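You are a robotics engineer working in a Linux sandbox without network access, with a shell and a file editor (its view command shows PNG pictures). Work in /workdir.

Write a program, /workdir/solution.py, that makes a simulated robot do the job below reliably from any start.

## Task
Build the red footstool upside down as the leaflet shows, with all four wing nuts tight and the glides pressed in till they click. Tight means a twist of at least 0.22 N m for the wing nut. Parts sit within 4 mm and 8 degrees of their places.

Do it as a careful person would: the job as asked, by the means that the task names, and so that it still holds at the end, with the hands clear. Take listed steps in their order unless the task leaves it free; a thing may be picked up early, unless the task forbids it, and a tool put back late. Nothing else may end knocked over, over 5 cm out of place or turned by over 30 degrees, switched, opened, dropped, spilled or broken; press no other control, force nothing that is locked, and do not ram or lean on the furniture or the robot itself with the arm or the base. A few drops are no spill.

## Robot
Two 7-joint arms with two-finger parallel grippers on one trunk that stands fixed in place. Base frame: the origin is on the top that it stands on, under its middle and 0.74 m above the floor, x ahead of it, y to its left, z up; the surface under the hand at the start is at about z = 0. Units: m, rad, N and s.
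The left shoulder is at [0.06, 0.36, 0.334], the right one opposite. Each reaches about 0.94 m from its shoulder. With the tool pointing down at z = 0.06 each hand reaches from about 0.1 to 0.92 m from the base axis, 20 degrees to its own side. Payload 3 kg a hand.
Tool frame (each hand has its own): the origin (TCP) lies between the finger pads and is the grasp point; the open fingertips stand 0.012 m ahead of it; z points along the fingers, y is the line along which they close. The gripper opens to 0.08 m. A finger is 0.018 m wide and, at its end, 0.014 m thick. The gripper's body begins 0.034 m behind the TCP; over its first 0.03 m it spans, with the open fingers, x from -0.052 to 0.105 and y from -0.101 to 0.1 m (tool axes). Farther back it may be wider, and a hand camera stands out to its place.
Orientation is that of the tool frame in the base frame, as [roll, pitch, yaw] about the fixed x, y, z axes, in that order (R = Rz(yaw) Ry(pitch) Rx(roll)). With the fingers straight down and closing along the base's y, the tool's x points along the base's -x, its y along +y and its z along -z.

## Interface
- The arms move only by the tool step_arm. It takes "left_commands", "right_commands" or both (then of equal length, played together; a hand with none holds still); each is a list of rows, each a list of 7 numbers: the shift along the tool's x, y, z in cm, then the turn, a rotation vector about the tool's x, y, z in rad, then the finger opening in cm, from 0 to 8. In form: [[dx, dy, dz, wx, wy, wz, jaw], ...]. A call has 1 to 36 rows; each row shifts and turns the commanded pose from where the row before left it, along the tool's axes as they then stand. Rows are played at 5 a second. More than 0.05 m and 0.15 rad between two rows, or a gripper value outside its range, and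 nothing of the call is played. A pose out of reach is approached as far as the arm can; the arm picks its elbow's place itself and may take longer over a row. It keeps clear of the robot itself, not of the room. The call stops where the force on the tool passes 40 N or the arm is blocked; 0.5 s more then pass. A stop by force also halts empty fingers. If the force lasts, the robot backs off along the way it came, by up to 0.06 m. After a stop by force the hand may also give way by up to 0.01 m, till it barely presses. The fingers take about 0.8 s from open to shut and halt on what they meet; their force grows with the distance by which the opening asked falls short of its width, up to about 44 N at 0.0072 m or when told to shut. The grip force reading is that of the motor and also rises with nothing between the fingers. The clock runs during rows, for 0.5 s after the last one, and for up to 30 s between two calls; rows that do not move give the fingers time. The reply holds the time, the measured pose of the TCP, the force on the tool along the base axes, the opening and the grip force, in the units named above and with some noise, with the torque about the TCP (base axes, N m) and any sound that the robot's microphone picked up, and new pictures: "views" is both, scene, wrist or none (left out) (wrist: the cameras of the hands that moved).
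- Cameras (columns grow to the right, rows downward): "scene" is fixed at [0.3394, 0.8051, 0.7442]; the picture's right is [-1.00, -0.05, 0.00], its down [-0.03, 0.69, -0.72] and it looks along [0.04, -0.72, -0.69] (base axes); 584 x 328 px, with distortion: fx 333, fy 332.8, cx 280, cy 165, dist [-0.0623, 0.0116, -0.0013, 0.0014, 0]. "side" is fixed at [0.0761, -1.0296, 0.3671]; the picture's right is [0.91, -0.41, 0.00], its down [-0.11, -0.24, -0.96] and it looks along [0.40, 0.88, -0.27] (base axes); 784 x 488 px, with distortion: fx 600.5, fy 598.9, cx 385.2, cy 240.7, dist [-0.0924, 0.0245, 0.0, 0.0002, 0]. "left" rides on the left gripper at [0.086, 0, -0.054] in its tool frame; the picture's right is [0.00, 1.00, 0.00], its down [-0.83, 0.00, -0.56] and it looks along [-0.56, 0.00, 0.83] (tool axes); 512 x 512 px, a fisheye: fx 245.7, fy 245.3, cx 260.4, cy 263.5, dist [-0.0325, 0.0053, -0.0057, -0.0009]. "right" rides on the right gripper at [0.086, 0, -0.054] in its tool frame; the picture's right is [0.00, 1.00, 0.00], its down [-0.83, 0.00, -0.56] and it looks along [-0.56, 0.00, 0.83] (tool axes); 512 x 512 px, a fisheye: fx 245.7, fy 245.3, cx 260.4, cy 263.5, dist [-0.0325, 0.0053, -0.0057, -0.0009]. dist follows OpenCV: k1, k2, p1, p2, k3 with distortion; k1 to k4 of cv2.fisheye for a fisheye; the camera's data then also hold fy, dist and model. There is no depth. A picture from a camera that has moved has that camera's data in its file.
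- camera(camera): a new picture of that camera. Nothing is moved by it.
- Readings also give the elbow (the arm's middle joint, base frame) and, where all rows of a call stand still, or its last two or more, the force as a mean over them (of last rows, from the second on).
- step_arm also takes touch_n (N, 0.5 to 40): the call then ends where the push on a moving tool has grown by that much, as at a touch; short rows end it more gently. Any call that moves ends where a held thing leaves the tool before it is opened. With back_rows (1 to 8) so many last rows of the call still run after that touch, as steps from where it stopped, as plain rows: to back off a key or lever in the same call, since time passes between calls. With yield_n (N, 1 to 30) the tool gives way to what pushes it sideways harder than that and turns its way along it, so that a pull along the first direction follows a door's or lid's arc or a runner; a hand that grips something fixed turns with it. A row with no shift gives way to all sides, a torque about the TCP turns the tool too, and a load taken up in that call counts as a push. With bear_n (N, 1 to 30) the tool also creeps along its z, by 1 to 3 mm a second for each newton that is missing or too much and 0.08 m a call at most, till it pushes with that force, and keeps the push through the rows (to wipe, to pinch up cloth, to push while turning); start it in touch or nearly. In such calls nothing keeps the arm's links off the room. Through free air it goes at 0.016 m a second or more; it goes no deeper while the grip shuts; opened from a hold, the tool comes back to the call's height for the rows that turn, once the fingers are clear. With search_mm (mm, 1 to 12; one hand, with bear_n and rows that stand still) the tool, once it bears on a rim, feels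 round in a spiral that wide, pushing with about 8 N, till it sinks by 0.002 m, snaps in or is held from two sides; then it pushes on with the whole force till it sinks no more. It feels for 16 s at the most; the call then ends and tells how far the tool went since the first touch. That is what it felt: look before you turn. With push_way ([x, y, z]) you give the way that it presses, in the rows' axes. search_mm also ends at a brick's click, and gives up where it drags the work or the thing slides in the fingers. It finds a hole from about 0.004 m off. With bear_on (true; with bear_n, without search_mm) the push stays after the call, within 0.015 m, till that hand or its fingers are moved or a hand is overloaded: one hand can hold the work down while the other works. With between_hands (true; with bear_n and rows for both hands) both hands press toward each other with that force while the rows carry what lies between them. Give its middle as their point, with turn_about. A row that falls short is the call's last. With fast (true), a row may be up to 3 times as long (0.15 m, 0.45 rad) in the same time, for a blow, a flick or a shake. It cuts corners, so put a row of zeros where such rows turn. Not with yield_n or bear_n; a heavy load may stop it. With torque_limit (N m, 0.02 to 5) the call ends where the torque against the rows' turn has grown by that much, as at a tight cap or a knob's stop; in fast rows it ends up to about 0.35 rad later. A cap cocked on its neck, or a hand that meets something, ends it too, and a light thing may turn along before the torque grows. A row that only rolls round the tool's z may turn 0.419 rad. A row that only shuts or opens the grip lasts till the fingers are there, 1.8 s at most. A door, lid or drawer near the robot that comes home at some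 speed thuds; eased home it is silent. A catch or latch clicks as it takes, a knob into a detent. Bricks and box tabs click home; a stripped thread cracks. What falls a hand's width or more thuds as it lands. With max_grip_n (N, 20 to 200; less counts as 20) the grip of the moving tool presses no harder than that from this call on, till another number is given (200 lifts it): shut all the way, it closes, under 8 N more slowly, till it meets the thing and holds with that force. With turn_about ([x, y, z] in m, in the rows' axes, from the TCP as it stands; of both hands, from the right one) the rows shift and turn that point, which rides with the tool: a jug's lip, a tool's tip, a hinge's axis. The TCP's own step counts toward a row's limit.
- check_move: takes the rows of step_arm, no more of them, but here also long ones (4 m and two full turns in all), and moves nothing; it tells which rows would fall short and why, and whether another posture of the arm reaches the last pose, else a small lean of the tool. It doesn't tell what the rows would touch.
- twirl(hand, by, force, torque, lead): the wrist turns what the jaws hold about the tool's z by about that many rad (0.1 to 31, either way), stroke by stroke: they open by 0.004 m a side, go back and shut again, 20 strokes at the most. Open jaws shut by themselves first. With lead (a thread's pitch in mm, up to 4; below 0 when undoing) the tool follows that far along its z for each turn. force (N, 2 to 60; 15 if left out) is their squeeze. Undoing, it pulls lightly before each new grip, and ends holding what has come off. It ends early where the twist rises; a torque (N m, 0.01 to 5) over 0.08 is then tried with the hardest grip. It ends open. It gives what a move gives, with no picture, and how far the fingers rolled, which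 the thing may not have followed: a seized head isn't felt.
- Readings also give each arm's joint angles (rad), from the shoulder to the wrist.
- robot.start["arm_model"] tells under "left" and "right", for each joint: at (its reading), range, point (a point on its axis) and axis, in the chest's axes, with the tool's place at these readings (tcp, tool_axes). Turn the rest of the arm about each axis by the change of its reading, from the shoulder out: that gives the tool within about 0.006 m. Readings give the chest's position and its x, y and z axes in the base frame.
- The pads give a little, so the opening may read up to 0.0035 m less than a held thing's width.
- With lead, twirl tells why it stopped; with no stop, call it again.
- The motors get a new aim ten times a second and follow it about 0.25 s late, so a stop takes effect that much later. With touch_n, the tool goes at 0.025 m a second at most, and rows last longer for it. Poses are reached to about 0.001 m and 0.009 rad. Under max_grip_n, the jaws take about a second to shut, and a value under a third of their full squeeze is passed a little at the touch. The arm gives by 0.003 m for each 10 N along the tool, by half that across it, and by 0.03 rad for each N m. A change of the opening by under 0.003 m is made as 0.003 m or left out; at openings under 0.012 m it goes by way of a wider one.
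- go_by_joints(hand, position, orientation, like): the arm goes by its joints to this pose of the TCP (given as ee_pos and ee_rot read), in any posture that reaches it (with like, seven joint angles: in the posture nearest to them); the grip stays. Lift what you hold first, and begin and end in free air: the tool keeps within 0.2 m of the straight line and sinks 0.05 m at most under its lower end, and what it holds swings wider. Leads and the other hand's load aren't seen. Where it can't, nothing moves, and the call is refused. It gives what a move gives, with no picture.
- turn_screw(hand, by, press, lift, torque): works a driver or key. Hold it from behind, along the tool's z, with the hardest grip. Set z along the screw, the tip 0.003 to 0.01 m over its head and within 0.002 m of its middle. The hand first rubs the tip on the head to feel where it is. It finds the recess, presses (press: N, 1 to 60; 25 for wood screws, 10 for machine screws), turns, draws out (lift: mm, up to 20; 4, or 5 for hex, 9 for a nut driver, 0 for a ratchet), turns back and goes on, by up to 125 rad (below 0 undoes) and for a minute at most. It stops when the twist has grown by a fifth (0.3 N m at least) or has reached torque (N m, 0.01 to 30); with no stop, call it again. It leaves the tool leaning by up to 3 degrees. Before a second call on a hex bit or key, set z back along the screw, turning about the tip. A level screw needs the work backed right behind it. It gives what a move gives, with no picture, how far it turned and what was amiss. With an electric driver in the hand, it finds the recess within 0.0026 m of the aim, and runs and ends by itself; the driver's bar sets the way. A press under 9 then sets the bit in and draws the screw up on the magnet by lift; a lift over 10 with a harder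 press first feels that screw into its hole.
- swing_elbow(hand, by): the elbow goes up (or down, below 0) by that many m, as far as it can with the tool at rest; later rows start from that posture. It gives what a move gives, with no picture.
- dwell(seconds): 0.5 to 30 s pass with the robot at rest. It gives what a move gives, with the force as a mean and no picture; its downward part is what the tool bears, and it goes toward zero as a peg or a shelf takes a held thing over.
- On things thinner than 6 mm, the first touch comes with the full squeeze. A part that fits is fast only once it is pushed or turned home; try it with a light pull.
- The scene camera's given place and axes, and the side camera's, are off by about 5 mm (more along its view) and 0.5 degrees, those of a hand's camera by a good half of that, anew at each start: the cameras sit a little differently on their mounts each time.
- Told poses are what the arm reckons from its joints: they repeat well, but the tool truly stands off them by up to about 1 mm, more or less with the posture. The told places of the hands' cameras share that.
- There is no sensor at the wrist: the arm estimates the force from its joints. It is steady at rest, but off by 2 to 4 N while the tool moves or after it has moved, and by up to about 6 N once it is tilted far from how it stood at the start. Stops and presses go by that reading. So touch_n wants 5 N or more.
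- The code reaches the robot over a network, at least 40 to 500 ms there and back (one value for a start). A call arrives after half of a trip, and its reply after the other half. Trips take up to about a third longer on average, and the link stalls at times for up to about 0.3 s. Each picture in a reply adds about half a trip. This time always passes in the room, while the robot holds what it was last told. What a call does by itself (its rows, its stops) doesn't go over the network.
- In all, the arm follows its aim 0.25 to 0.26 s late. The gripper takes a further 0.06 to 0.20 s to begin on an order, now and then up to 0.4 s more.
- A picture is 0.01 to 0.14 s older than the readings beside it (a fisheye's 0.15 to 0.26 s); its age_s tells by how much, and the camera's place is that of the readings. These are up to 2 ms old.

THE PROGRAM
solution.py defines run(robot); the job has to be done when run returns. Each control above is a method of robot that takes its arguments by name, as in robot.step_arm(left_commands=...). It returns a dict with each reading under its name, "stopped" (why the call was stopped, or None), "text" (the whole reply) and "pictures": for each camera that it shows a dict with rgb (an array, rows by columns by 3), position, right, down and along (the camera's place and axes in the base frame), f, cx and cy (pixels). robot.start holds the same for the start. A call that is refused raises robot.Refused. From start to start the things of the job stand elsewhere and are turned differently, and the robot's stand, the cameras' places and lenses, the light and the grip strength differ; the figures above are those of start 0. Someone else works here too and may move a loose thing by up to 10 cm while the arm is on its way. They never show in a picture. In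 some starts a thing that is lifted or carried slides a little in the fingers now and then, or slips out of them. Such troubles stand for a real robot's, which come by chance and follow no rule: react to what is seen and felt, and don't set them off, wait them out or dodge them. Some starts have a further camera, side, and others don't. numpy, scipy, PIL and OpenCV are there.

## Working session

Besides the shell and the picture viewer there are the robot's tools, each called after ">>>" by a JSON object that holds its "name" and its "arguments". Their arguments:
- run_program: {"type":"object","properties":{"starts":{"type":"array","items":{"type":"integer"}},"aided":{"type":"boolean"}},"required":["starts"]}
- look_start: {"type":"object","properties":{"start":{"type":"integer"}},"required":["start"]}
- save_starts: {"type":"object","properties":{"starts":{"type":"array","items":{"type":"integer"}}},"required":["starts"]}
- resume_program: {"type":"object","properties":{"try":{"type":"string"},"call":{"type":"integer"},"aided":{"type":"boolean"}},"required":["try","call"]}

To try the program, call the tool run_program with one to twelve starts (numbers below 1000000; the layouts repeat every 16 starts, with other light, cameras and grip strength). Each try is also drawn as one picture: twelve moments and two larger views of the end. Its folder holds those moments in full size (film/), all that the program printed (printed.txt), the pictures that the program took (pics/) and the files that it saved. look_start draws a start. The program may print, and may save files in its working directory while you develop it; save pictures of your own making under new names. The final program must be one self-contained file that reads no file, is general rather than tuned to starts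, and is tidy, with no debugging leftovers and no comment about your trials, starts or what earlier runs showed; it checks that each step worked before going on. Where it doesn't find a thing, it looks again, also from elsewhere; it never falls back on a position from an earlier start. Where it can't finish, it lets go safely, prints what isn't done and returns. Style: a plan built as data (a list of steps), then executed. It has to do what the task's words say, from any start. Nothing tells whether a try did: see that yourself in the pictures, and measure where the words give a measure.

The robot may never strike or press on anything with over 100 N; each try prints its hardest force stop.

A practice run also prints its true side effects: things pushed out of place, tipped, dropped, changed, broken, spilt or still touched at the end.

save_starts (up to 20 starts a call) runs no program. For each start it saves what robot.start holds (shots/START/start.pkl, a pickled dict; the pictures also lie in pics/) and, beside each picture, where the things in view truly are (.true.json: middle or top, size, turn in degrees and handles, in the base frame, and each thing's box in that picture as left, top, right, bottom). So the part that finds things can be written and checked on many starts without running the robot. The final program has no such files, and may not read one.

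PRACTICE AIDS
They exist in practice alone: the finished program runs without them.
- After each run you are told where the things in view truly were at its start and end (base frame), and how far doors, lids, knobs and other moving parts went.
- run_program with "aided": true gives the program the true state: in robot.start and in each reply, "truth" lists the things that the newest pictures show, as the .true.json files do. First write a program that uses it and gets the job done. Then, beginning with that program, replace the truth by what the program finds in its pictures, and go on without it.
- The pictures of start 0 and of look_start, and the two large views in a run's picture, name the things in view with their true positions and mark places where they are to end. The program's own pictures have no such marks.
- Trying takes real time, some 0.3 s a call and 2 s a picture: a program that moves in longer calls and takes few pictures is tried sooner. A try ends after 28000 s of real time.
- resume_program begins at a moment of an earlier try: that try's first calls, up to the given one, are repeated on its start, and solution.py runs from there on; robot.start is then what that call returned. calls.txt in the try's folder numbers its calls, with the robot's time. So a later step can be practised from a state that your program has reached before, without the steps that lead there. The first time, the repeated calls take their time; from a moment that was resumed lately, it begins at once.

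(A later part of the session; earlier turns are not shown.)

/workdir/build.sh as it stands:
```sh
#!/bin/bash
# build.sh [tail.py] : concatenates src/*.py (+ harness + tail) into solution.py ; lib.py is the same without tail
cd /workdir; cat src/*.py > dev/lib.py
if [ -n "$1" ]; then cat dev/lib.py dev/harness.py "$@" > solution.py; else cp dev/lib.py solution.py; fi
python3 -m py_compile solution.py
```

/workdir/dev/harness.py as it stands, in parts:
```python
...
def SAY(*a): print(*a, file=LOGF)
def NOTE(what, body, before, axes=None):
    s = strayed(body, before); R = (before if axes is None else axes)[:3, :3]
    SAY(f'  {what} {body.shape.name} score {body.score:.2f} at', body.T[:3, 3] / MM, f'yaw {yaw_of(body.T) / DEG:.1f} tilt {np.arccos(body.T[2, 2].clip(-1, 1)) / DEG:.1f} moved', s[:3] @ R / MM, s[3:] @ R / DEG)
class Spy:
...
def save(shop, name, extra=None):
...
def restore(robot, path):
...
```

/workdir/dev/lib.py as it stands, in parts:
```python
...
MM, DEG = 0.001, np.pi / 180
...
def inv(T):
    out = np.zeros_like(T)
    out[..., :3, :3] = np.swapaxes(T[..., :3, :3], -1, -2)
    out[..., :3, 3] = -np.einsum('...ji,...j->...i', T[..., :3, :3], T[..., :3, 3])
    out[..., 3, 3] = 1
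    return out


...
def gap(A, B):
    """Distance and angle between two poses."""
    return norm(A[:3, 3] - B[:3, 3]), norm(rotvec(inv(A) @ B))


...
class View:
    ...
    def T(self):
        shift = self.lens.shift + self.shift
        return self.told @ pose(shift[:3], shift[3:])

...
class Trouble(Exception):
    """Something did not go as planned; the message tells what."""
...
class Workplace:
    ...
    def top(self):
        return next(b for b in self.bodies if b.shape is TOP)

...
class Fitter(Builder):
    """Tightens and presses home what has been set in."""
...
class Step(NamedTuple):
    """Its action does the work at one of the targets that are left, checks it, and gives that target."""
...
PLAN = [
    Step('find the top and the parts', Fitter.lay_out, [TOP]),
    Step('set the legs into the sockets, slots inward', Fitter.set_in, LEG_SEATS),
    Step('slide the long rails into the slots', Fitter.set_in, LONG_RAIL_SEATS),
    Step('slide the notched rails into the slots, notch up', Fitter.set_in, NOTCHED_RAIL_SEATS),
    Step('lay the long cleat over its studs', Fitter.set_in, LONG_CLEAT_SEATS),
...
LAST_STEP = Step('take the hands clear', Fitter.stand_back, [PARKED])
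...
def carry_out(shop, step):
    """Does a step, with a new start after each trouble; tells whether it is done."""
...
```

```bash
cd /workdir && cat src/40_view.py src/45_find.py
```

```text
# ---------------------------------------------------------------- pictures

TONES = np.array([(1 / 3, 1 / 3, 1 / 3), (1, 0, -1), (1, -1, 0)], np.float32)  # brightness, warmth, redness
RIM = 250  # px; the fisheye's picture ends here


def ramp(value, low, high):
    return ((value - low) / (high - low)).clip(0, 1)


def likeness(colour, tones):
    """How far tones, with the table's brightness as 1, look like a colour."""
    light, warm, red = np.moveaxis(tones, -1, 0)
    warm, red = warm / (light + 0.1), red / (light + 0.1)
    if colour == 'wood':
        return ramp(warm, 0.12, 0.26) * ramp(red - 0.7 * warm, 0.04, -0.02)
    if colour == 'brass':
        return ramp(warm, 0.15, 0.35) * ramp(red - 0.41 * warm, 0.04, 0.0)
    if colour == 'red':
        return ramp(red, 0.15, 0.35) * ramp(red - 0.7 * warm, -0.02, 0.03)
    if colour == 'white':
        return ramp(light, 1.0, 1.3) * ramp(np.abs(warm), 0.3, 0.18)
    if colour == 'pale':
        return ramp(np.abs(warm), 0.4, 0.25)
    return ramp(np.abs(warm) + np.abs(red), 0.16, 0.08) * ramp(light, 0.3, 0.5)  # grey


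@dataclass
class Lens:
    """How a hand's camera truly sits, against where it is told to be, and its colour cast."""
    shift: np.ndarray = field(default_factory=lambda: np.zeros(6))
    gains: np.ndarray = field(default_factory=lambda: np.ones(3, np.float32))


class View:
    """One picture of a hand's camera, with what of the robot stands in the way."""

    def __init__(self, picture, lens, tool, opening, balls):
        self.rgb, self.lens, self.tool, self.balls = picture['rgb'], lens, tool, balls
        self.told = pose(picture['position'])
        left, _, right = np.linalg.svd(np.array([picture['right'], picture['down'], picture['along']]).T)
        self.told[:3, :3] = left @ right
        self.focus, self.centre = np.array([picture['f'], picture['fy']]), np.array([picture['cx'], picture['cy']])
        self.bend = np.append(picture['dist'][::-1], 1)
        self.hand = Solids(p for p in hand_solids(opening).pieces if p[0][0, 3] < 0.03).moved(tool)
        self.shift = np.zeros(6)
        self.develop()

    def develop(self):
        tones = (self.rgb * self.lens.gains) @ TONES.T
        light, warm, _ = tones[40:330:4, 60:450:4].reshape(-1, 3).T
        grey = np.abs(warm) < 0.12 * light
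        self.tones = tones / max(60, np.percentile(light[grey], 70) if grey.any() else 0)

    @property
    def T(self):
        shift = self.lens.shift + self.shift
        return self.told @ pose(shift[:3], shift[3:])

    def project(self, points):
        c = apply(inv(self.T), points)
        off = np.maximum(norm(c[..., :2]), 1e-9)
        angle = np.arctan2(off, c[..., 2]).clip(max=1.3)
        return self.centre + self.focus * c[..., :2] * (angle * np.polyval(self.bend, angle ** 2) / off)[..., None]

    def rays(self, pixels):
        flat = (pixels - self.centre) / self.focus
        angle = off = np.maximum(norm(flat), 1e-9)
        for _ in range(6):
            angle = (off / np.polyval(self.bend, angle ** 2)).clip(max=1.3)
        return np.concatenate([flat * (np.sin(angle) / off)[..., None], np.cos(angle)[..., None]], -1) @ self.T[:3, :3].T

    def read(self, pixels, image=None):
        image, flat = self.tones if image is None else image, np.float32(pixels).reshape(-1, 2)
        rows = np.resize(flat, (len(flat) // 1024 + 1, 1024, 2))
        values = cv2.remap(image, rows, None, cv2.INTER_LINEAR, borderMode=cv2.BORDER_REPLICATE)
        return values.reshape(-1, *image.shape[2:])[:len(flat)].reshape(pixels.shape[:-1] + image.shape[2:])

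    def depths(self, bodies):
        """How far the view reaches before it meets the robot or these bodies, for each square of 4 pixels."""
        eye, size = self.T[:3, 3], self.rgb.shape[0] // 4
        way = self.rays(np.mgrid[:size, :size][::-1].reshape(2, -1).T * 4 + 1.5)
        to = self.balls[:, :3] - eye
        along = way @ to.T
        hit = (norm(to) ** 2 - along ** 2 < self.balls[:, 3] ** 2) & (along > -self.balls[:, 3])
        depth = np.where(hit, along - self.balls[:, 3], 9).min(1)
        depth[self.hand.hides(eye + 0.25 * way, eye, 0.001)] = 0
        for body in bodies:
            cloud = apply(body.T, body.shape.cloud)
            column, row = (self.project(cloud) // 4).astype(int).clip(0, size - 1).T
            np.minimum.at(depth, row * size + column, norm(cloud - eye))
        depth[norm(np.mgrid[:size, :size].reshape(2, -1).T * 4 + 2 - 2.0 * size) > RIM] = 0
        return cv2.erode(np.float32(depth).reshape(size, size), np.ones((3, 3), np.uint8))

    def shows(self, points, bodies=(), grow=0.0):
        """Which points are in the picture, and hidden neither by the robot nor by these bodies."""
        seen, eye = norm(self.project(points) - np.array(self.rgb.shape[1::-1]) / 2) < RIM, self.T[:3, 3]
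        if not seen.any():
            return seen
        way, depth = unit(points - eye), norm(points - eye)

        def meet(spheres):
            to = spheres[:, :3] - eye
            along = way @ to.T
            return (norm(to) ** 2 - along ** 2 < spheres[:, 3] ** 2) & (along > -spheres[:, 3]), along - depth[:, None]

        hit, beyond = meet(self.balls)
        seen &= ~(hit & (beyond < 0)).any(1)
        seen[seen] = ~self.hand.hides(points[seen], eye, 0.001)
        spheres = np.array([(*b.middle, b.shape.radius + grow) for b in bodies]).reshape(-1, 4)
        hit, beyond = meet(spheres)
        hit &= beyond < spheres[:, 3]
        for k in np.flatnonzero(hit[seen].any(0)):
            test, into = seen & hit[:, k], inv(bodies[k].T)
            seen[test] = ~bodies[k].shape.solids.hides(apply(into, points[test]), apply(into, eye), grow)
        return seen


# ---------------------------------------------------------------- fitting models to the edges in pictures

class Trace:
    """The edges that a body should show in a view, and how strong the picture's edges are across each."""
    STEP = 0.5

    def __init__(self, body, view, others, reach):
        self.body, self.view, shape, eye = body, view, body.shape, apply(inv(body.T), view.T[:3, 3])
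        point, way, out, rim, colour = shape.lines(eye)
        across = unit(np.cross(way, eye - point))
        across *= np.where((across * out).sum(1) < 0, -1, 1)[:, None]
        keep = (norm(np.cross(way, unit(eye - point))) > 0.3) & ~shape.solids.hides(point + across * 3e-4 * rim[:, None], eye, -4e-4)
        keep[keep] = view.shows(apply(body.T, point[keep]), [b for b in others if b is not body], 5e-4)
        self.local, self.rim, colour = point[keep], rim[keep], colour[keep]
        self.points, way, across = apply(body.T, self.local), way[keep] @ body.T[:3, :3].T, across[keep] @ body.T[:3, :3].T
        self.pixels, ahead, aside = view.project(self.points + np.stack([0 * way, way, across]) * 1e-4)
        along = unit(ahead - self.pixels)
        self.normals = along[:, ::-1] * (1, -1)
        scale = ((aside - self.pixels) * self.normals).sum(1) / 1e-4
        self.normals *= np.sign(scale)[:, None]
        self.pull = across * np.abs(scale)[:, None]  # px across the edge for each metre that the point moves
        self.offsets = np.arange(-reach, reach + 0.1, self.STEP)
        wide = np.arange(-reach - 2, reach + 2.1, self.STEP)
        tones = view.read(self.pixels[:, None, None] + wide[:, None, None] * self.normals[:, None, None]
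                          + np.array([-1, 0, 1])[:, None] * along[:, None, None]).mean(2)
        self.inside, self.outside = tones[:, :-8], tones[:, 8:]
        level = tones[:, :, 0].mean(1, keepdims=True) + 0.25
        self.strength = norm(tones[:, 5:-3] - tones[:, 3:-5]) / level
        for name in set(colour) - {'any'}:
            inside, outside = self.inside[colour == name], self.outside[colour == name]
            if name == 'dark':
                proper = ramp((outside[..., 0] + 0.05) / (inside[..., 0] + 0.05), 1.0, 1.15)
            else:
                inside, outside = (likeness(shape.colour if name == 'own' else name, t) for t in (inside, outside))
                proper = inside * (1 - 0.6 * outside * (name != 'pale'))
            self.strength[colour == name] *= 0.15 + 0.85 * proper
        self.firm = np.where(colour == 'any', 0.5, 1.0)

    def __len__(self):
        return len(self.points)

    def by_body(self):
        """How the edges move across themselves as the body shifts and turns about its middle, in base axes."""
        return np.hstack([self.pull, np.cross(self.points - self.body.middle, self.pull)])

    def by_camera(self):
        T = self.view.T
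        return -np.hstack([self.pull @ T[:3, :3], np.cross(self.points - T[:3, 3], self.pull) @ T[:3, :3]])

    def peaks(self, width):
        """The likeliest edge near each sample: how far off it is, and how clear from 0 to 1."""
        s, rows = self.strength, np.arange(len(self))
        crest = (s[:, 1:-1] >= s[:, :-2]) & (s[:, 1:-1] > s[:, 2:])
        k = (crest * s[:, 1:-1] * np.exp(-0.5 * (self.offsets[1:-1] / width) ** 2)).argmax(1)
        a, b, c = (s[rows, k + i] for i in range(3))
        found = self.offsets[k + 1] + self.STEP * (0.5 * (a - c) / np.minimum(a - 2 * b + c, -1e-6)).clip(-1, 1)
        return found, crest[rows, k] * ramp(b, 0.03, 0.2)


def nudge(body, step):
    middle = body.middle
    body.T = pose(middle + step[:3], step[3:]) @ pose(-middle) @ body.T


def strayed(body, home):
    """The step that has led from the pose home to the body's."""
    return np.concatenate([body.middle - apply(home, body.shape.middle), rotvec(body.T @ inv(home))])


def leeway(shift, turn, axes=np.eye(3)):
    """Six steps (columns) by which a pose may be off: mm and degrees, along and about these axes."""
    return np.kron(np.eye(2), axes[:3, :3]) * np.concatenate([np.ones(3) * shift * MM, np.ones(3) * turn * DEG])


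def seek(body, views, others, free):
    """Moves the body to where its edges match best within about twice its leeway."""
    traces = [t for t in (Trace(body, v, others, 0) for v in views) if len(t)]
    if not traces:
        return
    reach = int(np.clip(2.2 * np.percentile(np.concatenate([norm(t.by_body() @ free) for t in traces]), 90), 3, 40))
    traces = [Trace(body, t.view, others, reach) for t in traces]
    moves = np.concatenate([t.by_body() @ free for t in traces]) / Trace.STEP
    strength = np.tanh(np.concatenate([t.strength for t in traces]) / 0.25)
    pick = np.random.default_rng(0).permutation(len(moves))[:300]
    moves, strength, rng = np.float32(moves[pick]), strength[pick], np.random.default_rng(1)
    trials, starts = np.vstack([np.zeros(6), rng.normal(size=(1500, 6))]), np.arange(len(pick)) * strength.shape[1]
    for spread in (0.4, 0.2, 0.1, 0.05, 0):
        blurred = ndimage.gaussian_filter1d(strength, max(1.0, spread * reach * 0.6), axis=1)
        blurred[:, [0, -1]] = blurred.mean()
        index = (np.float32(trials) @ moves.T + reach / Trace.STEP + 0.5).clip(0, strength.shape[1] - 1).astype(np.int32)
        worth = blurred.ravel()[index + starts].mean(1) * (1 - 0.006 * (trials ** 2).sum(1))
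        best = trials[np.argsort(-worth)[:25]]
        trials = np.vstack([best, np.repeat(best, 24, 0) + rng.normal(size=(600, 6)) * spread])
    nudge(body, free @ best[0])


def equations(trace, width):
    """Offsets of the picture's edges from the model's, and the weights that they deserve."""
    found, clear = trace.peaks(width)
    return found, clear * trace.firm / (1 + (found / (0.4 * width)) ** 2) ** 2


def fit(body, views, others, free, coarse=True):
    """Fits the body's pose to the views within its leeway; its score becomes the share of its outline that is seen."""
    home = body.T
    if coarse:
        seek(body, views, others, free)
    for width in (2.5, 1.8, 1.3, 1.3):
        traces = [t for t in (Trace(body, v, others, 4) for v in views) if len(t)]
        if not traces:
            body.score = 0.0
            return body
        views, J = [t.view for t in traces], np.concatenate([t.by_body() for t in traces]) @ free
        found, weight = np.hstack([equations(t, width) for t in traces])
        nudge(body, free @ np.linalg.solve(J.T * weight @ J + np.eye(6), J.T * weight @ found
                                           - np.linalg.solve(free, strayed(body, home))))
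    found, clear = np.hstack([t.peaks(1.3) for t in traces])
    worth = np.concatenate([t.firm ** 2 for t in traces])[:, None] \
        * (unit(np.concatenate([t.pull for t in traces])) @ body.T[:3, :3]) ** 2
    met, due = np.sqrt(clear) * ramp(np.abs(found), 1.5, 0.7) @ worth, worth.sum(0)
    overall = met.sum() / (due.sum() + 3)
    body.score = float(overall + ((met + 2 * overall) / (due + 2)).min()) / 2
    return body


def calibrate(bodies, views, others, widths=(4, 3, 2.5, 2, 1.5, 1.3, 1.3)):
    """Fits bodies that rest on the table and the places of the cameras together."""
    lenses, homes = list({id(v.lens): v.lens for v in views}.values()), [b.T for b in bodies]
    owners = bodies + lenses + views
    column = {id(owner): 6 * k + np.arange(6) for k, owner in enumerate(owners)}
    spread = np.concatenate([np.diag(leeway((5, 5, 0.1), (0.05, 0.05, 5)))] * len(bodies)
                            + [np.diag(leeway(4, 0.3))] * len(lenses) + [np.diag(leeway(0.1, 0.02))] * len(views))
    for width in widths:
        state = np.concatenate([strayed(b, home) for b, home in zip(bodies, homes)] + [o.shift for o in lenses + views])
        H, g = np.diag(spread ** -2), -state / spread ** 2
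        for body, view in itertools.product(bodies, views):
            trace = Trace(body, view, others, int(2 * width) + 1)
            if len(trace):
                found, weight = equations(trace, width)
                J = np.hstack([trace.by_body(), trace.by_camera(), trace.by_camera()])
                k = np.concatenate([column[id(owner)] for owner in (body, view.lens, view)])
                H[np.ix_(k, k)] += J.T * weight @ J
                g[k] += J.T * weight @ found
        steps = np.linalg.solve(H, g).reshape(-1, 6)
        for body, step in zip(bodies, steps):
            nudge(body, step)
        for owner, step in zip(lenses + views, steps[len(bodies):]):
            owner.shift = owner.shift + step


def balance(views):
    """Takes the colour cast out of one camera's views: the table is grey."""
    table = np.stack(np.meshgrid(np.arange(0.08, 0.56, 0.02), np.arange(-0.44, 0.45, 0.02), [0]), -1).reshape(-1, 3)
    colours = np.concatenate([v.read(v.project(table[v.shows(table)]), v.rgb) for v in views]) + 1.0
    casts = np.log(colours / colours.mean(1, keepdims=True))
    usual = norm(casts - np.median(casts, 0)) < 0.08
    views[0].lens.gains = np.float32(np.exp(-np.median(casts[usual], 0)))
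    for view in views:
        view.develop()


# ---------------------------------------------------------------- finding things

class Hull:
    """For each cell of a region, how well it has a colour in all the views that show it."""

    def __init__(self, views, colour, known, region, pitch=0.003, strict=1.2):
        self.low, self.pitch = np.array(region[0]), pitch
        blocks = np.ceil((np.array(region[1]) - self.low) / pitch / 4).astype(int)
        masks, depths = [self.verdicts(v, colour, pitch) for v in views], [v.depths(known) for v in views]

        def poll(cells, judge, leave):
            votes = np.zeros((len(cells), 2))
            for view, mask, depth in zip(views, masks, depths):
                alive = np.flatnonzero(votes[:, 1] < leave)
                points = self.low + cells[alive] * pitch
                pixels, far = view.project(points), norm(points - view.T[:3, 3])
                column, row = (pixels // 4).astype(int).clip(0, len(depth) - 1).T
                votes[alive] += (far < depth[row, column] + 0.008)[:, None] * judge(view, mask, pixels, far)
            return votes[:, 0] * (votes[:, 1] < leave), votes[:, 1]

        def nearby(view, mask, pixels, far):
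            away = cv2.distanceTransform(np.uint8(mask[..., 1] > 0.5), cv2.DIST_L2, 3)
            near = view.read(pixels, away) * far < 3.2 * pitch * view.focus[0]
            return np.stack([near, ~near], 1)

        cells = np.indices(blocks).reshape(3, -1).T * 4
        cells = cells[poll(cells + 1.5, nearby, 1.5)[0] >= min(2, len(views))]
        cells = (cells[:, None] + np.indices((4, 4, 4)).reshape(3, -1).T).reshape(-1, 3)
        hits, misses = poll(cells, lambda view, mask, pixels, far: view.read(pixels, mask), 2.5 / strict)
        value = np.exp(-strict * misses) * ramp(hits, 0.6 if len(views) > 1 else 0, min(1.8, len(views)))
        self.grid = np.zeros(blocks * 4 + 2, np.uint8)
        self.grid[tuple(cells.T + 1)] = value * 255
        self.points = self.low + cells[value > 0.3] * pitch
        for body in known:
            self.clear(body)

    @staticmethod
    def verdicts(view, colour, pitch):
        """How far each pixel speaks for the colour and how far against it; glare speaks for nothing."""
        like, light = likeness(colour, view.tones), view.tones[..., 0]
        if colour == 'white' and pitch < 0.005:
            like *= ramp(light * 100 / cv2.medianBlur(np.uint8((light * 100).clip(1, 255)), 61), 1.08, 1.2)
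        glare = ramp(light, 1.25, 1.4) * (colour in ('wood', 'brass'))
        return np.float32(np.stack([like, (1 - like) * (1 - glare)], -1))

    def cells(self, points):
        cells = ((points - self.low) / self.pitch + 1.5).astype(np.int32)
        return tuple(cells[..., k].clip(0, self.grid.shape[k] - 1) for k in range(3))

    def clear(self, body, margin=0.003):
        near = np.flatnonzero(norm(self.points - body.middle) < body.shape.radius + margin)
        near = near[body.shape.solids.distance(apply(inv(body.T), self.points[near])) < margin]
        self.grid[self.cells(self.points[near])] = 0
        self.points = np.delete(self.points, near, 0)

    def match(self, turns, places, points):
        return self.grid[self.cells(np.einsum('nij,mj->nmi', turns, points, optimize=True) + places[:, None])].mean(1) / 255

    def propose(self, shape, probes, rests, rng, count=40000):
        """Poses at which the shape fills the hull best, one for each place; rests None allows any turn and height."""
        inside, outside = (p - shape.middle for p in probes)
        if rests is None:
            points, turns = self.points, Rotation.random(count, rng).as_matrix()
        else:
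            points, rest = self.points, np.array(rests)[rng.integers(len(rests), size=count)]
            turns = (spin(rng.uniform(0, 2 * np.pi, count)) @ rest)[:, :3, :3]
            heights = rest[:, 2, :3] @ shape.middle + rest[:, 2, 3]
            levels = np.unique((heights + turns[:, 2] @ inside[0]).round(3))
            points = points[np.abs(points[:, 2:] - levels).min(1) < 1.5 * self.pitch]
        if not len(points):
            return []
        places = points[rng.integers(len(points), size=count)] - turns @ inside[0]
        loose = np.ones(6) if rests is None else np.array([1, 1, 0, 0, 0, 1])
        if rests is not None:
            places[:, 2] = heights
        keep = np.argsort(0.5 * self.match(turns, places, outside[:8]) - self.match(turns, places, inside[:12]))[:2500]
        turns, places = turns[keep], places[keep]
        for spread in (0.006, 0.004, 0.003, 0.002, 0.001, 0):
            worth = self.match(turns, places, inside) - 0.7 * self.match(turns, places, outside)
            order, best = np.argsort(-worth), []
            while len(order) and len(best) < 10:
                near = norm(places[order] - places[order[0]]) < 0.02
                best.append(order[near][:4 if spread else 1])
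                order = order[~near]
            best = np.concatenate(best)
            steps = rng.normal(size=(len(best), 30, 6)) * loose * spread * (np.arange(30) > 0)[:, None]
            turns, places, worth = turns[best], places[best], worth[best]
            if spread:
                turns = Rotation.from_rotvec(steps[..., 3:].reshape(-1, 3) / shape.radius).as_matrix() @ np.repeat(turns, 30, 0)
                places = (places[:, None] + steps[..., :3]).reshape(-1, 3)
        return [pose(place, rotvec(turn)) @ pose(-shape.middle) for turn, place in zip(turns[worth > 0.25], places[worth > 0.25])]


def spread_out(points, count):
    """So many of the points, the first near their middle and each next as far from the others as can be."""
    chosen, far = [], -norm(points - points.mean(0))
    for k in range(count):
        chosen.append(points[far.argmax()])
        far = np.minimum(far if k else np.inf, norm(points - chosen[-1]))
    return np.array(chosen)


def probes_of(shape):
    """Points that have the shape's colour, and points next to them that have not."""
    if shape is TOP:
        return [spread_out(np.array([e.point for e in outline(rectangle(x, y), FELT)]), 50) for x, y in ((283, 213), (255, 184))]
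    if shape is LEAFLET:
        rims = [np.array([e.point for e in outline(rectangle(240 + d, 420 + d, 120), 0) if e.point[0] < 0.2]) for d in (-16, 30)]
        return [spread_out(apply(turned(Y, -60 * DEG), rim), 50) for rim in rims]
    if shape is GLIDE:
        return [np.concatenate([ring(count) * r + Z * z for count, r, z in rings]) * MM
                for rings in (((1, 0, 16), (6, 9, 19), (6, 9, 12), (5, 5, 20), (5, 6, 12)), ((12, 17, 16), (6, 9, 30), (6, 9, 2)))]
    inside, outside = shape.cloud - shape.normals * 0.0017, shape.cloud + shape.normals * 0.006
    return spread_out(inside[shape.solids.distance(inside) < -0.001], 50), spread_out(outside[shape.solids.distance(outside) > 0.005], 80)


def resting(shape, axis, angle):
    T = turned(axis, angle * DEG)
    return raised(T, -apply(T, shape.cloud)[:, 2].min())


UPRIGHT, ROUND = np.eye(4), range(0, 360, 30)
RESTS = {shape: [UPRIGHT] + [resting(shape, X, angle) for angle in angles] for shape, angles in (
    (LONG_RAIL, (90, -90, 180)), (NOTCHED_RAIL, (90, -90, 180)), (LONG_CLEAT, (90, -90)), (SHORT_CLEAT, (90, -90)), (NUT, (85, -85)))}
RESTS[GLIDE] = [UPRIGHT] + [resting(GLIDE, Y, angle) for angle in (50, 90, 180)]
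STOCK = {TOP: 1, LEAFLET: 1, PLATE: 1, LEG: 4, LONG_RAIL: 2, BAR: 1, LONG_CLEAT: 1, SHORT_CLEAT: 1, NOTCHED_RAIL: 2, NUT: 4, GLIDE: 4}
PROBES = {shape: probes_of(shape) for shape in STOCK}
ON_TABLE, ANYHOW = leeway((3, 3, 0.1), (0.05, 0.05, 3)), leeway(3, 4)


def on_table(body):
    """Whether the body lies on the table in one of its usual resting poses."""
    level = twins(body)[0][2]
    return any(np.abs((level - rest[2]) * (1, 1, 1, 10)).max() < 0.012 for rest in RESTS.get(body.shape, [UPRIGHT]))


def twins(body):
    """The poses that show the body just as it is."""
    if body.shape is GLIDE:
        level = body.T @ turned(Z, np.arctan2(-body.T[2, 1], -body.T[2, 0]))
        return [level @ turned(Z, a * DEG) for a in ROUND]
    if body.shape in (LONG_CLEAT, SHORT_CLEAT):
        return sorted([body.T, body.T @ at(z=CLEAT_TOP) @ turned(X, np.pi)], key=lambda T: -T[2, 2])
    return [body.T]


def overlap(a, b):
    """The share of one body's surface that lies well inside the other."""
    if norm(a.middle - b.middle) > a.shape.radius + b.shape.radius:
        return 0.0
    return max((q.shape.solids.distance(apply(inv(q.T) @ p.T, (p.shape.cloud - 0.002 * p.shape.normals)[::5])) < 0).mean()
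               for p, q in ((a, b), (b, a)))


def slot_shades(leg, views, others):
    """For each side of a leg's block, how much darker its middle is than its flanks, and how well that is seen."""
    shades, weights = np.zeros((2, 4))
    points = np.array([(BLOCK / 2 + 0.7, y, z) for y in (0, -12, 12) for z in np.linspace(SLOT_FOOT + 8, BLOCK_TOP - 5, 8)]) * MM
    for k, view in itertools.product(range(4), views):
        T = leg.T @ turned(Z, k * np.pi / 2)
        spots = apply(T, points)
        facing = unit(view.T[:3, 3] - spots[4]) @ T[:3, 0]
        if facing > 0.15:
            seen = view.shows(spots, [b for b in others if b is not leg] + [leg], -3e-4).reshape(3, -1).all(0)
            light = np.log(view.read(view.project(spots))[:, 0] + 0.05).reshape(3, -1)[:, seen]
            weight = facing * 0.3 / norm(view.T[:3, 3] - spots[4]) / 8
            shades[k] += weight * (light[1:].min(0) - light[0]).clip(-0.2, 0.5).sum()
            weights[k] += weight * seen.sum()
    return shades / np.maximum(weights, 1e-6), weights


def turn_to_slots(leg, views, others, bias=0.0):
    """Turns a leg's model so that its slots lie where the dark stripes are, with a bias to stay; tells how sure that is."""
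    shades, weights = slot_shades(leg, views, others)
    evidence = (shades - 0.1).clip(-0.1, 0.1) / 0.1 * weights
    pairs = evidence + np.roll(evidence, -1) + (bias, 0, 0, 0)
    leg.T = leg.T @ turned(Z, pairs.argmax() * np.pi / 2)
    return np.diff(np.sort(pairs))[-1]


def settle(body, views, others, free):
    """Fits a newly found body, also turned over in the ways that leave its bulk the same."""
    fit(body, views, others, free)
    if body.shape is LEG:
        turn_to_slots(body, views, others)
        return fit(body, views, others, free, coarse=False)
    if body.shape in (LONG_RAIL, NOTCHED_RAIL) and free is ANYHOW:
        twin = Body(body.shape, body.T @ at(z=RAIL_TOP) @ turned(X, np.pi))
        return max(body, fit(twin, views, others, free, coarse=False), key=lambda b: b.score)
    return body


def table_ends(views):
    """The y at which the grey table ends on the right and on the left."""
    ys = np.arange(-0.9, 0.9, 0.01)
    spots = np.stack(np.meshgrid(np.arange(0.05, 0.6, 0.02), ys, [0]), -1).reshape(-1, 3)
    grey, shown = np.zeros((2, len(ys)))
    for view in views:
        seen = view.shows(spots)
        grey += (seen * likeness('grey', view.read(view.project(spots)))).reshape(len(ys), -1).sum(1)
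        shown += seen.reshape(len(ys), -1).sum(1)
    beyond = ndimage.median_filter(grey / (shown + 1), 5) < 0.25
    return max(ys[beyond & (ys < -0.4)], default=-0.9), min(ys[beyond & (ys > 0.4)], default=0.9)


def discover(shapes, views, bodies, fixed, region, rng, least):
    """Looks in the views for those things of these shapes that the bodies lack and adds them; gives the doubtful rest."""
    def lacking(shape):
        return STOCK[shape] - sum(b.shape is shape for b in bodies)

    def candidates(shape, rests):
        poses = hull.propose(shape, PROBES[shape], rests, rng)
        poses = [T for T in poses if all(np.greater(gap(T, R), (0.005, 0.15)).any() for R in tried)][:lacking(shape) + 1]
        tried.extend(poses)
        return [settle(Body(shape, T), views, bodies + fixed, ANYHOW if rests is None else ON_TABLE) for T in poses]

    doubtful = []
    for colour in dict.fromkeys(shape.colour for shape in shapes):
        kinds = [shape for shape in shapes if shape.colour == colour and lacking(shape)]
        large = TOP in kinds or LEAFLET in kinds
        hull = kinds and Hull(views, colour, bodies + fixed, region, *((0.005, 0.4) if large else ()))
        for upright, shape in itertools.product((True,) if large else (True, False), kinds):
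            tried = []
            for _ in range(STOCK[shape] + 1):
                modes = [[UPRIGHT]] if upright else [[rest] for rest in RESTS.get(shape, [UPRIGHT])] + [None]
                found = [body for rests in modes * (lacking(shape) > 0) for body in candidates(shape, rests)]
                for body in sorted(found, key=lambda b: -b.score - 0.06 * on_table(b)):
                    if lacking(shape) and all(overlap(body, b) < 0.15 for b in bodies):
                        if body.score > least + 0.15 * (upright and not large):
                            bodies.append(body)
                            hull.clear(body)
                        else:
                            doubtful.append(body)
    return [b for b in doubtful if lacking(b.shape) and all(overlap(b, other) < 0.15 for other in bodies)]
```

```bash
cd /workdir && cat dev/maps.py dev/dv.py dev/vv.py dev/ck.py dev/lg.sh dev/probes.py dev/t7.py; ls runs | tail -8; ls runs/027*; python3 dev/maps.py 0 1 2 3 4 5 6 7 8 9 10 11 12 13 14 15
```

```text
import sys; sys.path.insert(0,'/workdir/dev')
from t_plan import *
def chart(shop,title='',S=420,extra=()):
    im=np.full((int(0.85*S),int(1.4*S),3),235,np.uint8)
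    px=lambda p: np.int32(np.stack([(0.7-p[...,1])*S,(0.72-p[...,0])*S],-1))
    for y in (0.36,-0.36): cv2.circle(im,tuple(px(np.array([0.06,y])).tolist()),int(0.07*S),(90,90,90),-1)
    col={'red':(200,40,40),'wood':(190,140,70),'brass':(0,130,0),'white':(40,40,220),None:(90,90,90)}
    for b in shop.things:
        c=apply(b.T,b.shape.cloud); c=c[c[:,2]<0.25]
        for p in px(c): cv2.circle(im,tuple(p.tolist()),1,(150,150,150) if b.shape in (PLATE,BAR,LEAFLET) else (120,60,0) if b.shape is LEG else (220,160,0) if b.shape in (LONG_CLEAT,SHORT_CLEAT) else col[b.shape.colour],-1)
    for c,k in extra:
        for p in px(c): cv2.circle(im,tuple(p.tolist()),1,k,-1)
    cv2.putText(im,title,(3,16),0,0.6,(0,0,0)); return im
if __name__=='__main__':
    mont([chart(shop_of(int(n)),n) for n in sys.argv[1:]],'/workdir/pics/tmp.png',3)
import sys, pickle, json, time, types, numpy as np, cv2
sys.path.insert(0, '/workdir/dev')
from lib import *
import lib
from mont import mont
np.set_printoptions(precision=3, suppress=True, linewidth=200)
SH = {'padded footstool top': TOP, 'turned leg': LEG, 'long rail': LONG_RAIL, 'notched rail': NOTCHED_RAIL, 'long cleat': LONG_CLEAT, 'short cleat': SHORT_CLEAT, 'wing nut': NUT, 'floor glide': GLIDE}
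def truth(n): return json.load(open(f'/workdir/shots/{n % 16}/pics/000_scene.true.json'))['things']
BASES = np.concatenate([BASE_BALLS + (0.06, s * 0.36, 0, 0) for s in (1, -1)])
def survey(n):
    lenses = {h: Lens() for h in HANDS}
    views = [View(p, lenses[h], T, 0.08, BASES) for h, T, p in pickle.load(open(f'/workdir/data/survey{n}.pkl', 'rb'))]
    balance(views[:5]); balance(views[5:])
    return views, lenses
def draw(view, bodies, around=None, size=60, zoom=8, others=None):
    if around is None: x0, y0, w = 0, 0, 512
    else:
        c = view.project(np.array(around)); x0, y0, w = int(c[0] - size), int(c[1] - size), 2 * size
    M = np.array([[zoom, 0, -x0 * zoom + (zoom - 1) / 2], [0, zoom, -y0 * zoom + (zoom - 1) / 2]], float)
    im = cv2.warpAffine(view.rgb, M, (int(w * zoom), int(w * zoom)), flags=cv2.INTER_CUBIC)
    for b in bodies:
        t = Trace(b, view, bodies if others is None else others, 3)
        for p, rim in zip(t.pixels @ M[:, :2].T + M[:, 2], t.rim):
            cv2.circle(im, (int(p[0] * 16), int(p[1] * 16)), int(16 * (1.4 if zoom > 3 else 0.7)), (0, 255, 255) if rim else (0, 255, 0), -1, cv2.LINE_AA, 4)
    return im
import sys; sys.path.insert(0,'/workdir/dev')
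from dv import *
BY={s.name:s for s in vars(lib).values() if isinstance(s,Shape)}
def loadv(run,call,lenses=None):
    import glob
    d,shift,gains,width,hand,bodies=pickle.load(open(glob.glob(f'/workdir/runs/{run}*/v{call}.pkl')[0],'rb'))
    v=View.__new__(View); vars(v).update(d); v.lens=Lens(shift,gains) if lenses is None else lenses.setdefault(hand,Lens(shift,gains))
    v.hand=Solids(p for p in hand_solids(width).pieces if p[0][0,3]<0.03).moved(v.tool); v.develop(); v.side=hand; v.width=width
    bs=[Body(BY[n],T) for n,T,h,b in bodies]
    for b,(n,T,h,bu) in zip(bs,bodies): b.held,b.built=h,bu
    return v,bs
if __name__=='__main__':
    # vv.py run zoom overlay(0/1) calls...   (call or call:x:y:size crop)
    run,zoom,ov=sys.argv[1],float(sys.argv[2]),int(sys.argv[3]); ims=[]
    for c in sys.argv[4:]:
        c=c.split(':'); v,bs=loadv(run,c[0]); z=zoom if len(c)==1 else zoom*512/int(c[3])
        im=draw(v,bs if ov else [],zoom=z)
        if len(c)>1: x,y,s=(int(float(k)*z) for k in c[1:]); im=im[max(0,y-s//2):y+s//2,max(0,x-s//2):x+s//2]
        cv2.putText(im,c[0],(3,14),0,0.5,(255,255,0)); ims.append(im)
    mont(ims,'/workdir/pics/tmp.png',min(len(ims),3 if len(ims)!=4 else 2))
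import sys; sys.path.insert(0,'/workdir/dev')
from dv import *
import glob
SHAPES = {k: v for k, v in vars(lib).items() if isinstance(v, Shape)}
SHAPES.update({f'{k}{i}': s for k, v in list(vars(lib).items()) if k.endswith('_SEATS') for i, s in enumerate(v)})
def ck(run,name):
    class U(pickle.Unpickler):
        def persistent_load(s, k): return None if k == 'robot' else vars(lib)[k[6:]] if k.startswith('class ') else SHAPES[k]
    calls,shop,extra=U(open(glob.glob(f'/workdir/runs/{run}*/{name}.pkl')[0],'rb')).load()
    for a in shop.arms: vars(a).setdefault('aim', a.T); vars(a).setdefault('refused', [])
    return shop
#!/bin/bash
# compact log: lg.sh RUN
cut -c1-200 /workdir/runs/$1*/log.txt | sed -E 's/step_ar (right|left)=//; s/ +/ /g; s/\[ /[/g; s/stopped in row ([0-9]+) \((right|left) hand\):/row\1/; s/views=wrist/V/'
import sys; sys.path.insert(0,'/workdir/dev')
from t_plan import *
import re, collections, glob
shop=shop_of(14); L,R=shop.arms
def load(run='027'):
    res=[]
    for q,qr,aim,poses,text in pickle.load(open(glob.glob(f'/workdir/runs/{run}*/probes.pkl')[0],'rb')):
        m=re.search(r'\(row (\d): (.*?); short by ([\d.]+) m and ([\d.]+) rad',text)
        if not m: res.append(('none',text)); continue
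        row,why,short,ang=int(m[1]),m[2],float(m[3]),float(m[4]); line=[aim]+poses
        far=gap(line[row-1],line[row])[0]; share=1-short/far
        way=[between(A,B,s) for A,B in zip(line[:row-1],line[1:row]) for s in np.linspace(0.1,1,10)]+[between(line[row-1],line[row],s*share) for s in np.linspace(0.1,1,10)]
        qs,miss=L.chain.follow(q,way)
        res.append((why,row,share,ang,qs[-1],qr,miss))
    return res
if __name__=='__main__':
    res=load()
    print(collections.Counter((r[0],r[1]) for r in res))
    hand=hand_solids(0.03); table=collections.defaultdict(list)
    for r in res:
        if r[0]=='none' or 'meet' not in r[0] or r[6]>0.002 or r[2]<0.03 or L.chain.slack(r[4])<0.03: continue
        q,qr=r[4],r[5]; F=L.chain.frames(q); b=L.chain.balls(F); bo=R.chain.balls(R.chain.frames(qr))
        fixed=[('baseL',BASE_BALLS[:,:3]+(0.06,0.36,0),BASE_BALLS[:,3]),('baseR',BASE_BALLS[:,:3]+(0.06,-0.36,0),BASE_BALLS[:,3]),('other',bo,BALL_RADIUS),('own',b[BALL_LINK<2],BALL_RADIUS[BALL_LINK<2])]
        c={}
        for n,p,rad in fixed:
            c[n+'-hand']=(hand.distance(apply(inv(F[7]),p))-rad).min()
            c[n+'-link']=(norm(b[BALL_LINK>3,None]-p)-BALL_RADIUS[BALL_LINK>3,None]-rad).min()
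        c['stand-hand']=hand.distance(apply(inv(F[7]),STAND.cloud)).min(); c['stand-link']=(STAND.solids.distance(b)-BALL_RADIUS).min()
        k=min((k for k in c if not k.startswith('stand')),key=c.get)
        if c[k]>0.07: k=min(c,key=c.get)
        table[r[0],k].append(round(c[k]*1000))
    for k,v in table.items(): print(k,sorted(v))

def run(robot):
    try:
        shop = Fitter(Spy(robot)); L, R = shop.arms
        shop.bodies = []; shop.fixed = shop.fixed[:1]
        shop.fixed.append(Body(Shape('lid', None, [box((300, 860), 1700, (200, 202))], step=0.03), np.eye(4)))
        rows = lambda poses, arm: [[*(s[:3, 3] * 100).tolist(), *rotvec(s).tolist(), 3] for s in inv(np.array([arm.aim] + poses[:-1])) @ poses]
        rng = np.random.default_rng(0); out = []
        L.fingers(0.03)
        for park in (PARKED, np.array([0, -0.3, 0, 0.9, 0, 1.6, -0.5])):
            shop.follow_path(R, park)
            for target, place in (((0.06, -0.36), (0.36, -0.2, 0.35)), ((0.0, 0.0), (0.3, 0.05, 0.35)), ((0.06, 0.36), (0.4, 0.3, 0.35))):
                if park is not PARKED and target[1] > -0.1: continue
                for yaw0 in (0, 90, 180, 270):
                    T = hand_down(place, yaw0 * DEG)
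                    q = shop.room(L).posture(T, 0, L.solids, L.q)[1]
                    if q is None: continue
                    try: shop.follow_path(L, q)
                    except Trouble: continue
                    for k in range(26):
                        d = rng.uniform(*{-0.36: (-20, 90), 0: (-90, 90), 0.36: (-100, 40)}[target[1]]) * DEG; way = np.array([np.cos(d), np.sin(d), 0])
                        z = rng.choice([0.015, 0.015, 0.08, 0.17]); yaw = (yaw0 + rng.uniform(-45, 45)) * DEG; pitch = rng.choice([0, 0, 20, 35, -20]) * DEG
                        far = hand_down(np.array([*target, z]) + way * (0.26 if abs(d) < 0.8 else 0.2), yaw, pitch)
                        mid = hand_down((*place[:2], 0.2), yaw, pitch) ; near = hand_down(np.array([*target, z]) + way * 0.03, yaw, pitch)
                        poses = [mid, far, near]
                        r = robot.check_move(left_commands=rows(poses, L))
                        out.append((L.q.copy(), R.q.copy(), L.aim, poses, r['text']))
                    pickle.dump(out, open('probes.pkl', 'wb'))
        SAY('done', len(out))
    except Exception:
        SAY(traceback.format_exc())
020_start14
021_start14
022_start14
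023_start14
024_start14
025_start14
026_start14
027_start14
calls.txt
film
film.png
log.txt
pics
printed.txt
probes.pkl
solution.py
```

View /workdir/start0/pics/000_scene.png

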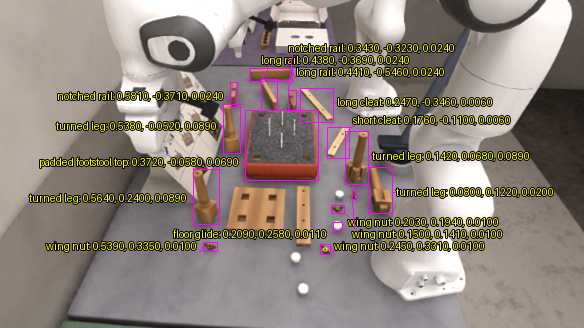

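View /workdir/start0/pics/000_side.png

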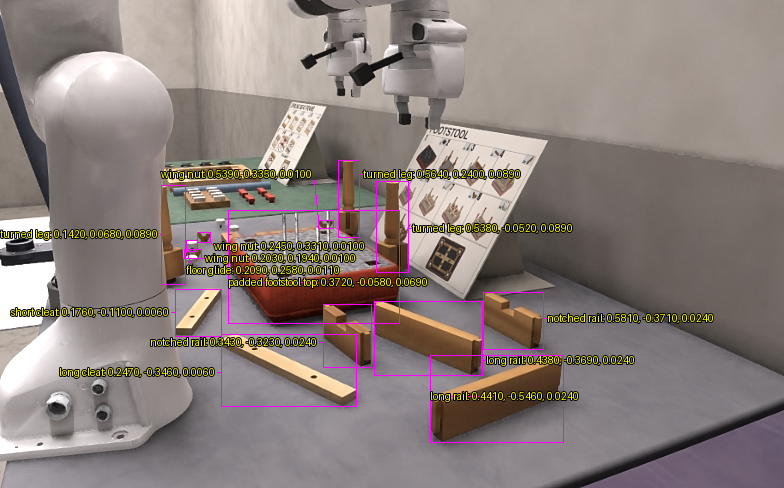

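```bash
cd /workdir && cat >> dev/harness.py <<'EOF'
def wrap_method(cls, name, fn):
    old = getattr(cls, name)
    setattr(cls, name, lambda self, *a, **k: fn(old, self, *a, **k))
def _refit(old, self, body, views, *lee):
    seen = old(self, body, views, *lee)
    NOTE('held' if body is self.active.held else 'refit', seen, body.T, self.active.T if body is self.active.held else None); return seen
wrap_method(Workplace, 'refit', _refit)
def describe(m):
    g, s = m.grasp.T, m.goal.site
    return f"{m.arm.hand[0]}{m.cost:.1f} x{g[0,3]*1000:.0f} z{g[2,3]*1000:.0f} p{np.degrees(np.arctan2(g[2,0],-g[2,2])):.0f} w{m.grasp.width*1000:.0f}" + (f' d{s.drop*1000:.0f}' if s.drop else '') + (' from ' + str((m.start.site.T[:3, 3] / MM).round()) if m.start else ' held') + ('' if s.seat else f' SPOT tilt{np.degrees(np.arccos(s.T[2,2].clip(-1,1))):.0f}') + ' to ' + str((s.T[:3, 3] / MM).round())
def _choose(old, self, seats):
    t = time.process_time(); m = old(self, seats); SAY(f'-- choose {seats[0].shape.name}: {describe(m)} ({time.process_time() - t:.1f}s)'); return m
wrap_method(Builder, 'choose', _choose)
def _prepare(old, self, chores, seat):
    t = time.process_time(); arm, c = old(self, chores, seat); T = inv(self.top.T) @ c.poses[0]
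    SAY(f'-- prepare {arm.hand[0]}{c.cost:.1f} y{np.degrees(np.arctan2(-T[1,1],T[0,1])):.0f} p{np.degrees(np.arcsin(T[2,0])):.0f} n{len(c.poses)} ({time.process_time() - t:.1f}s)'); return arm, c
wrap_method(Fitter, 'prepare', _prepare)
def _see_nut(old, self, arm, seat):
    before = self.built[seat].T
    try: return old(self, arm, seat)
    finally: NOTE('nut', self.built[seat], before)
wrap_method(Fitter, 'see_nut', _see_nut)
def _search(old, self, shapes, views, region, *a):
    known = list(self.bodies); old(self, shapes, views, region, *a)
    for b in self.bodies:
        if b not in known: NOTE('found', b, b.T)
    SAY('  hints', [(h.shape.name, (h.middle / MM).round().tolist(), round(h.score, 2)) for h in self.hints][:6])
wrap_method(Workplace, 'search', _search)
def _review(old, self, place, *a): SAY('-- review', place / MM); return old(self, place, *a)
wrap_method(Workplace, 'review', _review)
_trouble = Trouble.__init__
def _told(self, *a): _trouble(self, *a); SAY('!! TROUBLE', *a, '<', ' '.join(f.name for f in traceback.extract_stack()[-6:-1]))
Trouble.__init__ = _told
def _turn_to_slots(leg, views, others, bias=0.0, old=turn_to_slots):
    before = leg.T; sure = old(leg, views, others, bias); SAY(f'  slots sure {sure:.2f} turned {gap(before, leg.T)[1] / DEG:.0f} bias {bias} at', leg.middle / MM); return sure
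turn_to_slots = _turn_to_slots
def dev_run(robot, resume=None, stop=None):
    """resume: checkpoint path; stop: index of the last plan step"""
    try:
        shop, (first, left) = restore(robot, resume) if resume else (Fitter(Spy(robot)), (0, None))
        for k, step in list(enumerate(PLAN + [LAST_STEP]))[first:None if stop is None else stop + 1]:
            def action(shop, left, k=k, step=step):
                done = getattr(Fitter, step.action.__name__ if step.action.__name__ != '<lambda>' else step.action.name)(shop, left)
                rest = [i for i, t in enumerate(step.targets) if any(t is l for l in left) and t is not done]
                save(shop, f's{k}_{len(step.targets) - len(rest)}', (k, rest) if rest else (k + 1, None)); return done
            targets = [step.targets[i] for i in left] if k == first and left else step.targets
            if not carry_out(shop, Step(step.words, action, targets)):
                print('FAILED', step.words); save(shop, 'failed', (k, None)); carry_out(shop, LAST_STEP); return
        print('DONE')
    except Exception:
        SAY(traceback.format_exc()); print('CRASH', traceback.format_exc()[-600:])
EOF
cat > dev/tail.py <<'EOF'

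def run(robot):
    dev_run(robot)
EOF
./build.sh dev/tail.py && python3 -c "import solution"
```

```text
(no output)
```

>>> {"name": "run_program", "arguments": {"starts": [14]}}

```text
start 14: the program ran to its end; ended at 676 s after 357 calls; force stops 0; side effects: wstool long1 is still touched; picture: runs/028_start14/film.png
truly, at the start (base frame, m): padded footstool top middle [0.372, 0.005, 0.069], turned -89.0 degrees; turned leg middle [0.609, 0.327, 0.089], turned -161.0 degrees; turned leg middle [0.469, 0.434, 0.089], turned -169.0 degrees; turned leg middle [0.191, 0.445, 0.089], turned -25.0 degrees; turned leg middle [0.534, 0.182, 0.089], turned 85.0 degrees; long rail middle [0.448, -0.252, 0.024], turned -86.0 degrees; long rail middle [0.594, -0.323, 0.024], turned 127.0 degrees; notched rail middle [0.381, -0.293, 0.024], turned 107.0 degrees; notched rail middle [0.464, -0.419, 0.024], turned -63.0 degrees; long cleat middle [0.293, -0.279, 0.006], turned -101.0 degrees; short cleat middle [0.147, -0.157, 0.006], turned 84.0 degrees; wing nut middle [0.186, 0.263, 0.01], turned 135.0 degrees; wing nut middle [0.217, 0.011, 0.01], turned 76.0 degrees; wing nut middle [0.087, 0.128, 0.01], turned -35.0 degrees; wing nut middle [0.271, 0.453, 0.01], turned 169.0 degrees; floor glide middle [0.292, 0.52, 0.011], turned 50.0 degrees
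truly, at the end (base frame, m): padded footstool top middle [0.372, 0.006, 0.069], turned -89.0 degrees; turned leg middle [0.446, 0.118, 0.144], turned -179.0 degrees; turned leg middle [0.45, -0.103, 0.144], turned 89.0 degrees; turned leg middle [0.295, 0.115, 0.144], turned -89.0 degrees; turned leg middle [0.299, -0.105, 0.144], turned 1.0 degrees; long rail middle [0.448, -0.252, 0.024], turned -86.0 degrees; long rail middle [0.168, 0.007, 0.234], turned 0.0 degrees; notched rail middle [0.381, -0.293, 0.024], turned 107.0 degrees; notched rail middle [0.464, -0.419, 0.024], turned -63.0 degrees; long cleat middle [0.293, -0.279, 0.006], turned -101.0 degrees; short cleat middle [0.147, -0.157, 0.006], turned 84.0 degrees; wing nut middle [0.186, 0.263, 0.01], turned 135.0 degrees; wing nut middle [0.217, 0.011, 0.01], turned 76.0 degrees; wing nut middle [0.087, 0.128, 0.01], turned -35.0 degrees; wing nut middle [0.271, 0.453, 0.01], turned 169.0 degrees; floor glide middle [0.292, 0.52, 0.011], turned 50.0 degrees
set the legs into the sockets, slots inward: the leg slipped out of the fingers
set the legs into the sockets, slots inward: the left hand met something
set the legs into the sockets, slots inward: the leg slipped out of the fingers
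slide the long rails into the slots: there is no room to set the long rail down
slide the long rails into the slots: no long rail can be brought to its place
slide the long rails into the slots: the top is not to be seen
slide the long rails into the slots: the top is not to be seen
slide the long rails into the slots: the top is not to be seen
slide the long rails into the slots: the top is not to be seen
slide the long rails into the slots: the top is not to be seen
slide the long rails into the slots: the top is not to be seen
slide the long rails into the slots: the top is not to be seen
slide the long rails into the slots: the top is not to be seen
FAILED slide the long rails into the slots
take the hands clear: the top is not to be seen
take the hands clear: there is no room to set the long rail down
take the hands clear: there is no room to set the long rail down
take the hands clear: there is no room to set the long rail down
take the hands clear: there is no room to set the long rail down
take the hands clear: there is no room to set the long rail down
take the hands clear: there is no room to set the long rail down
take the hands clear: there is no room to set the long rail down
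take the hands clear: there is no room to set the long rail down
```

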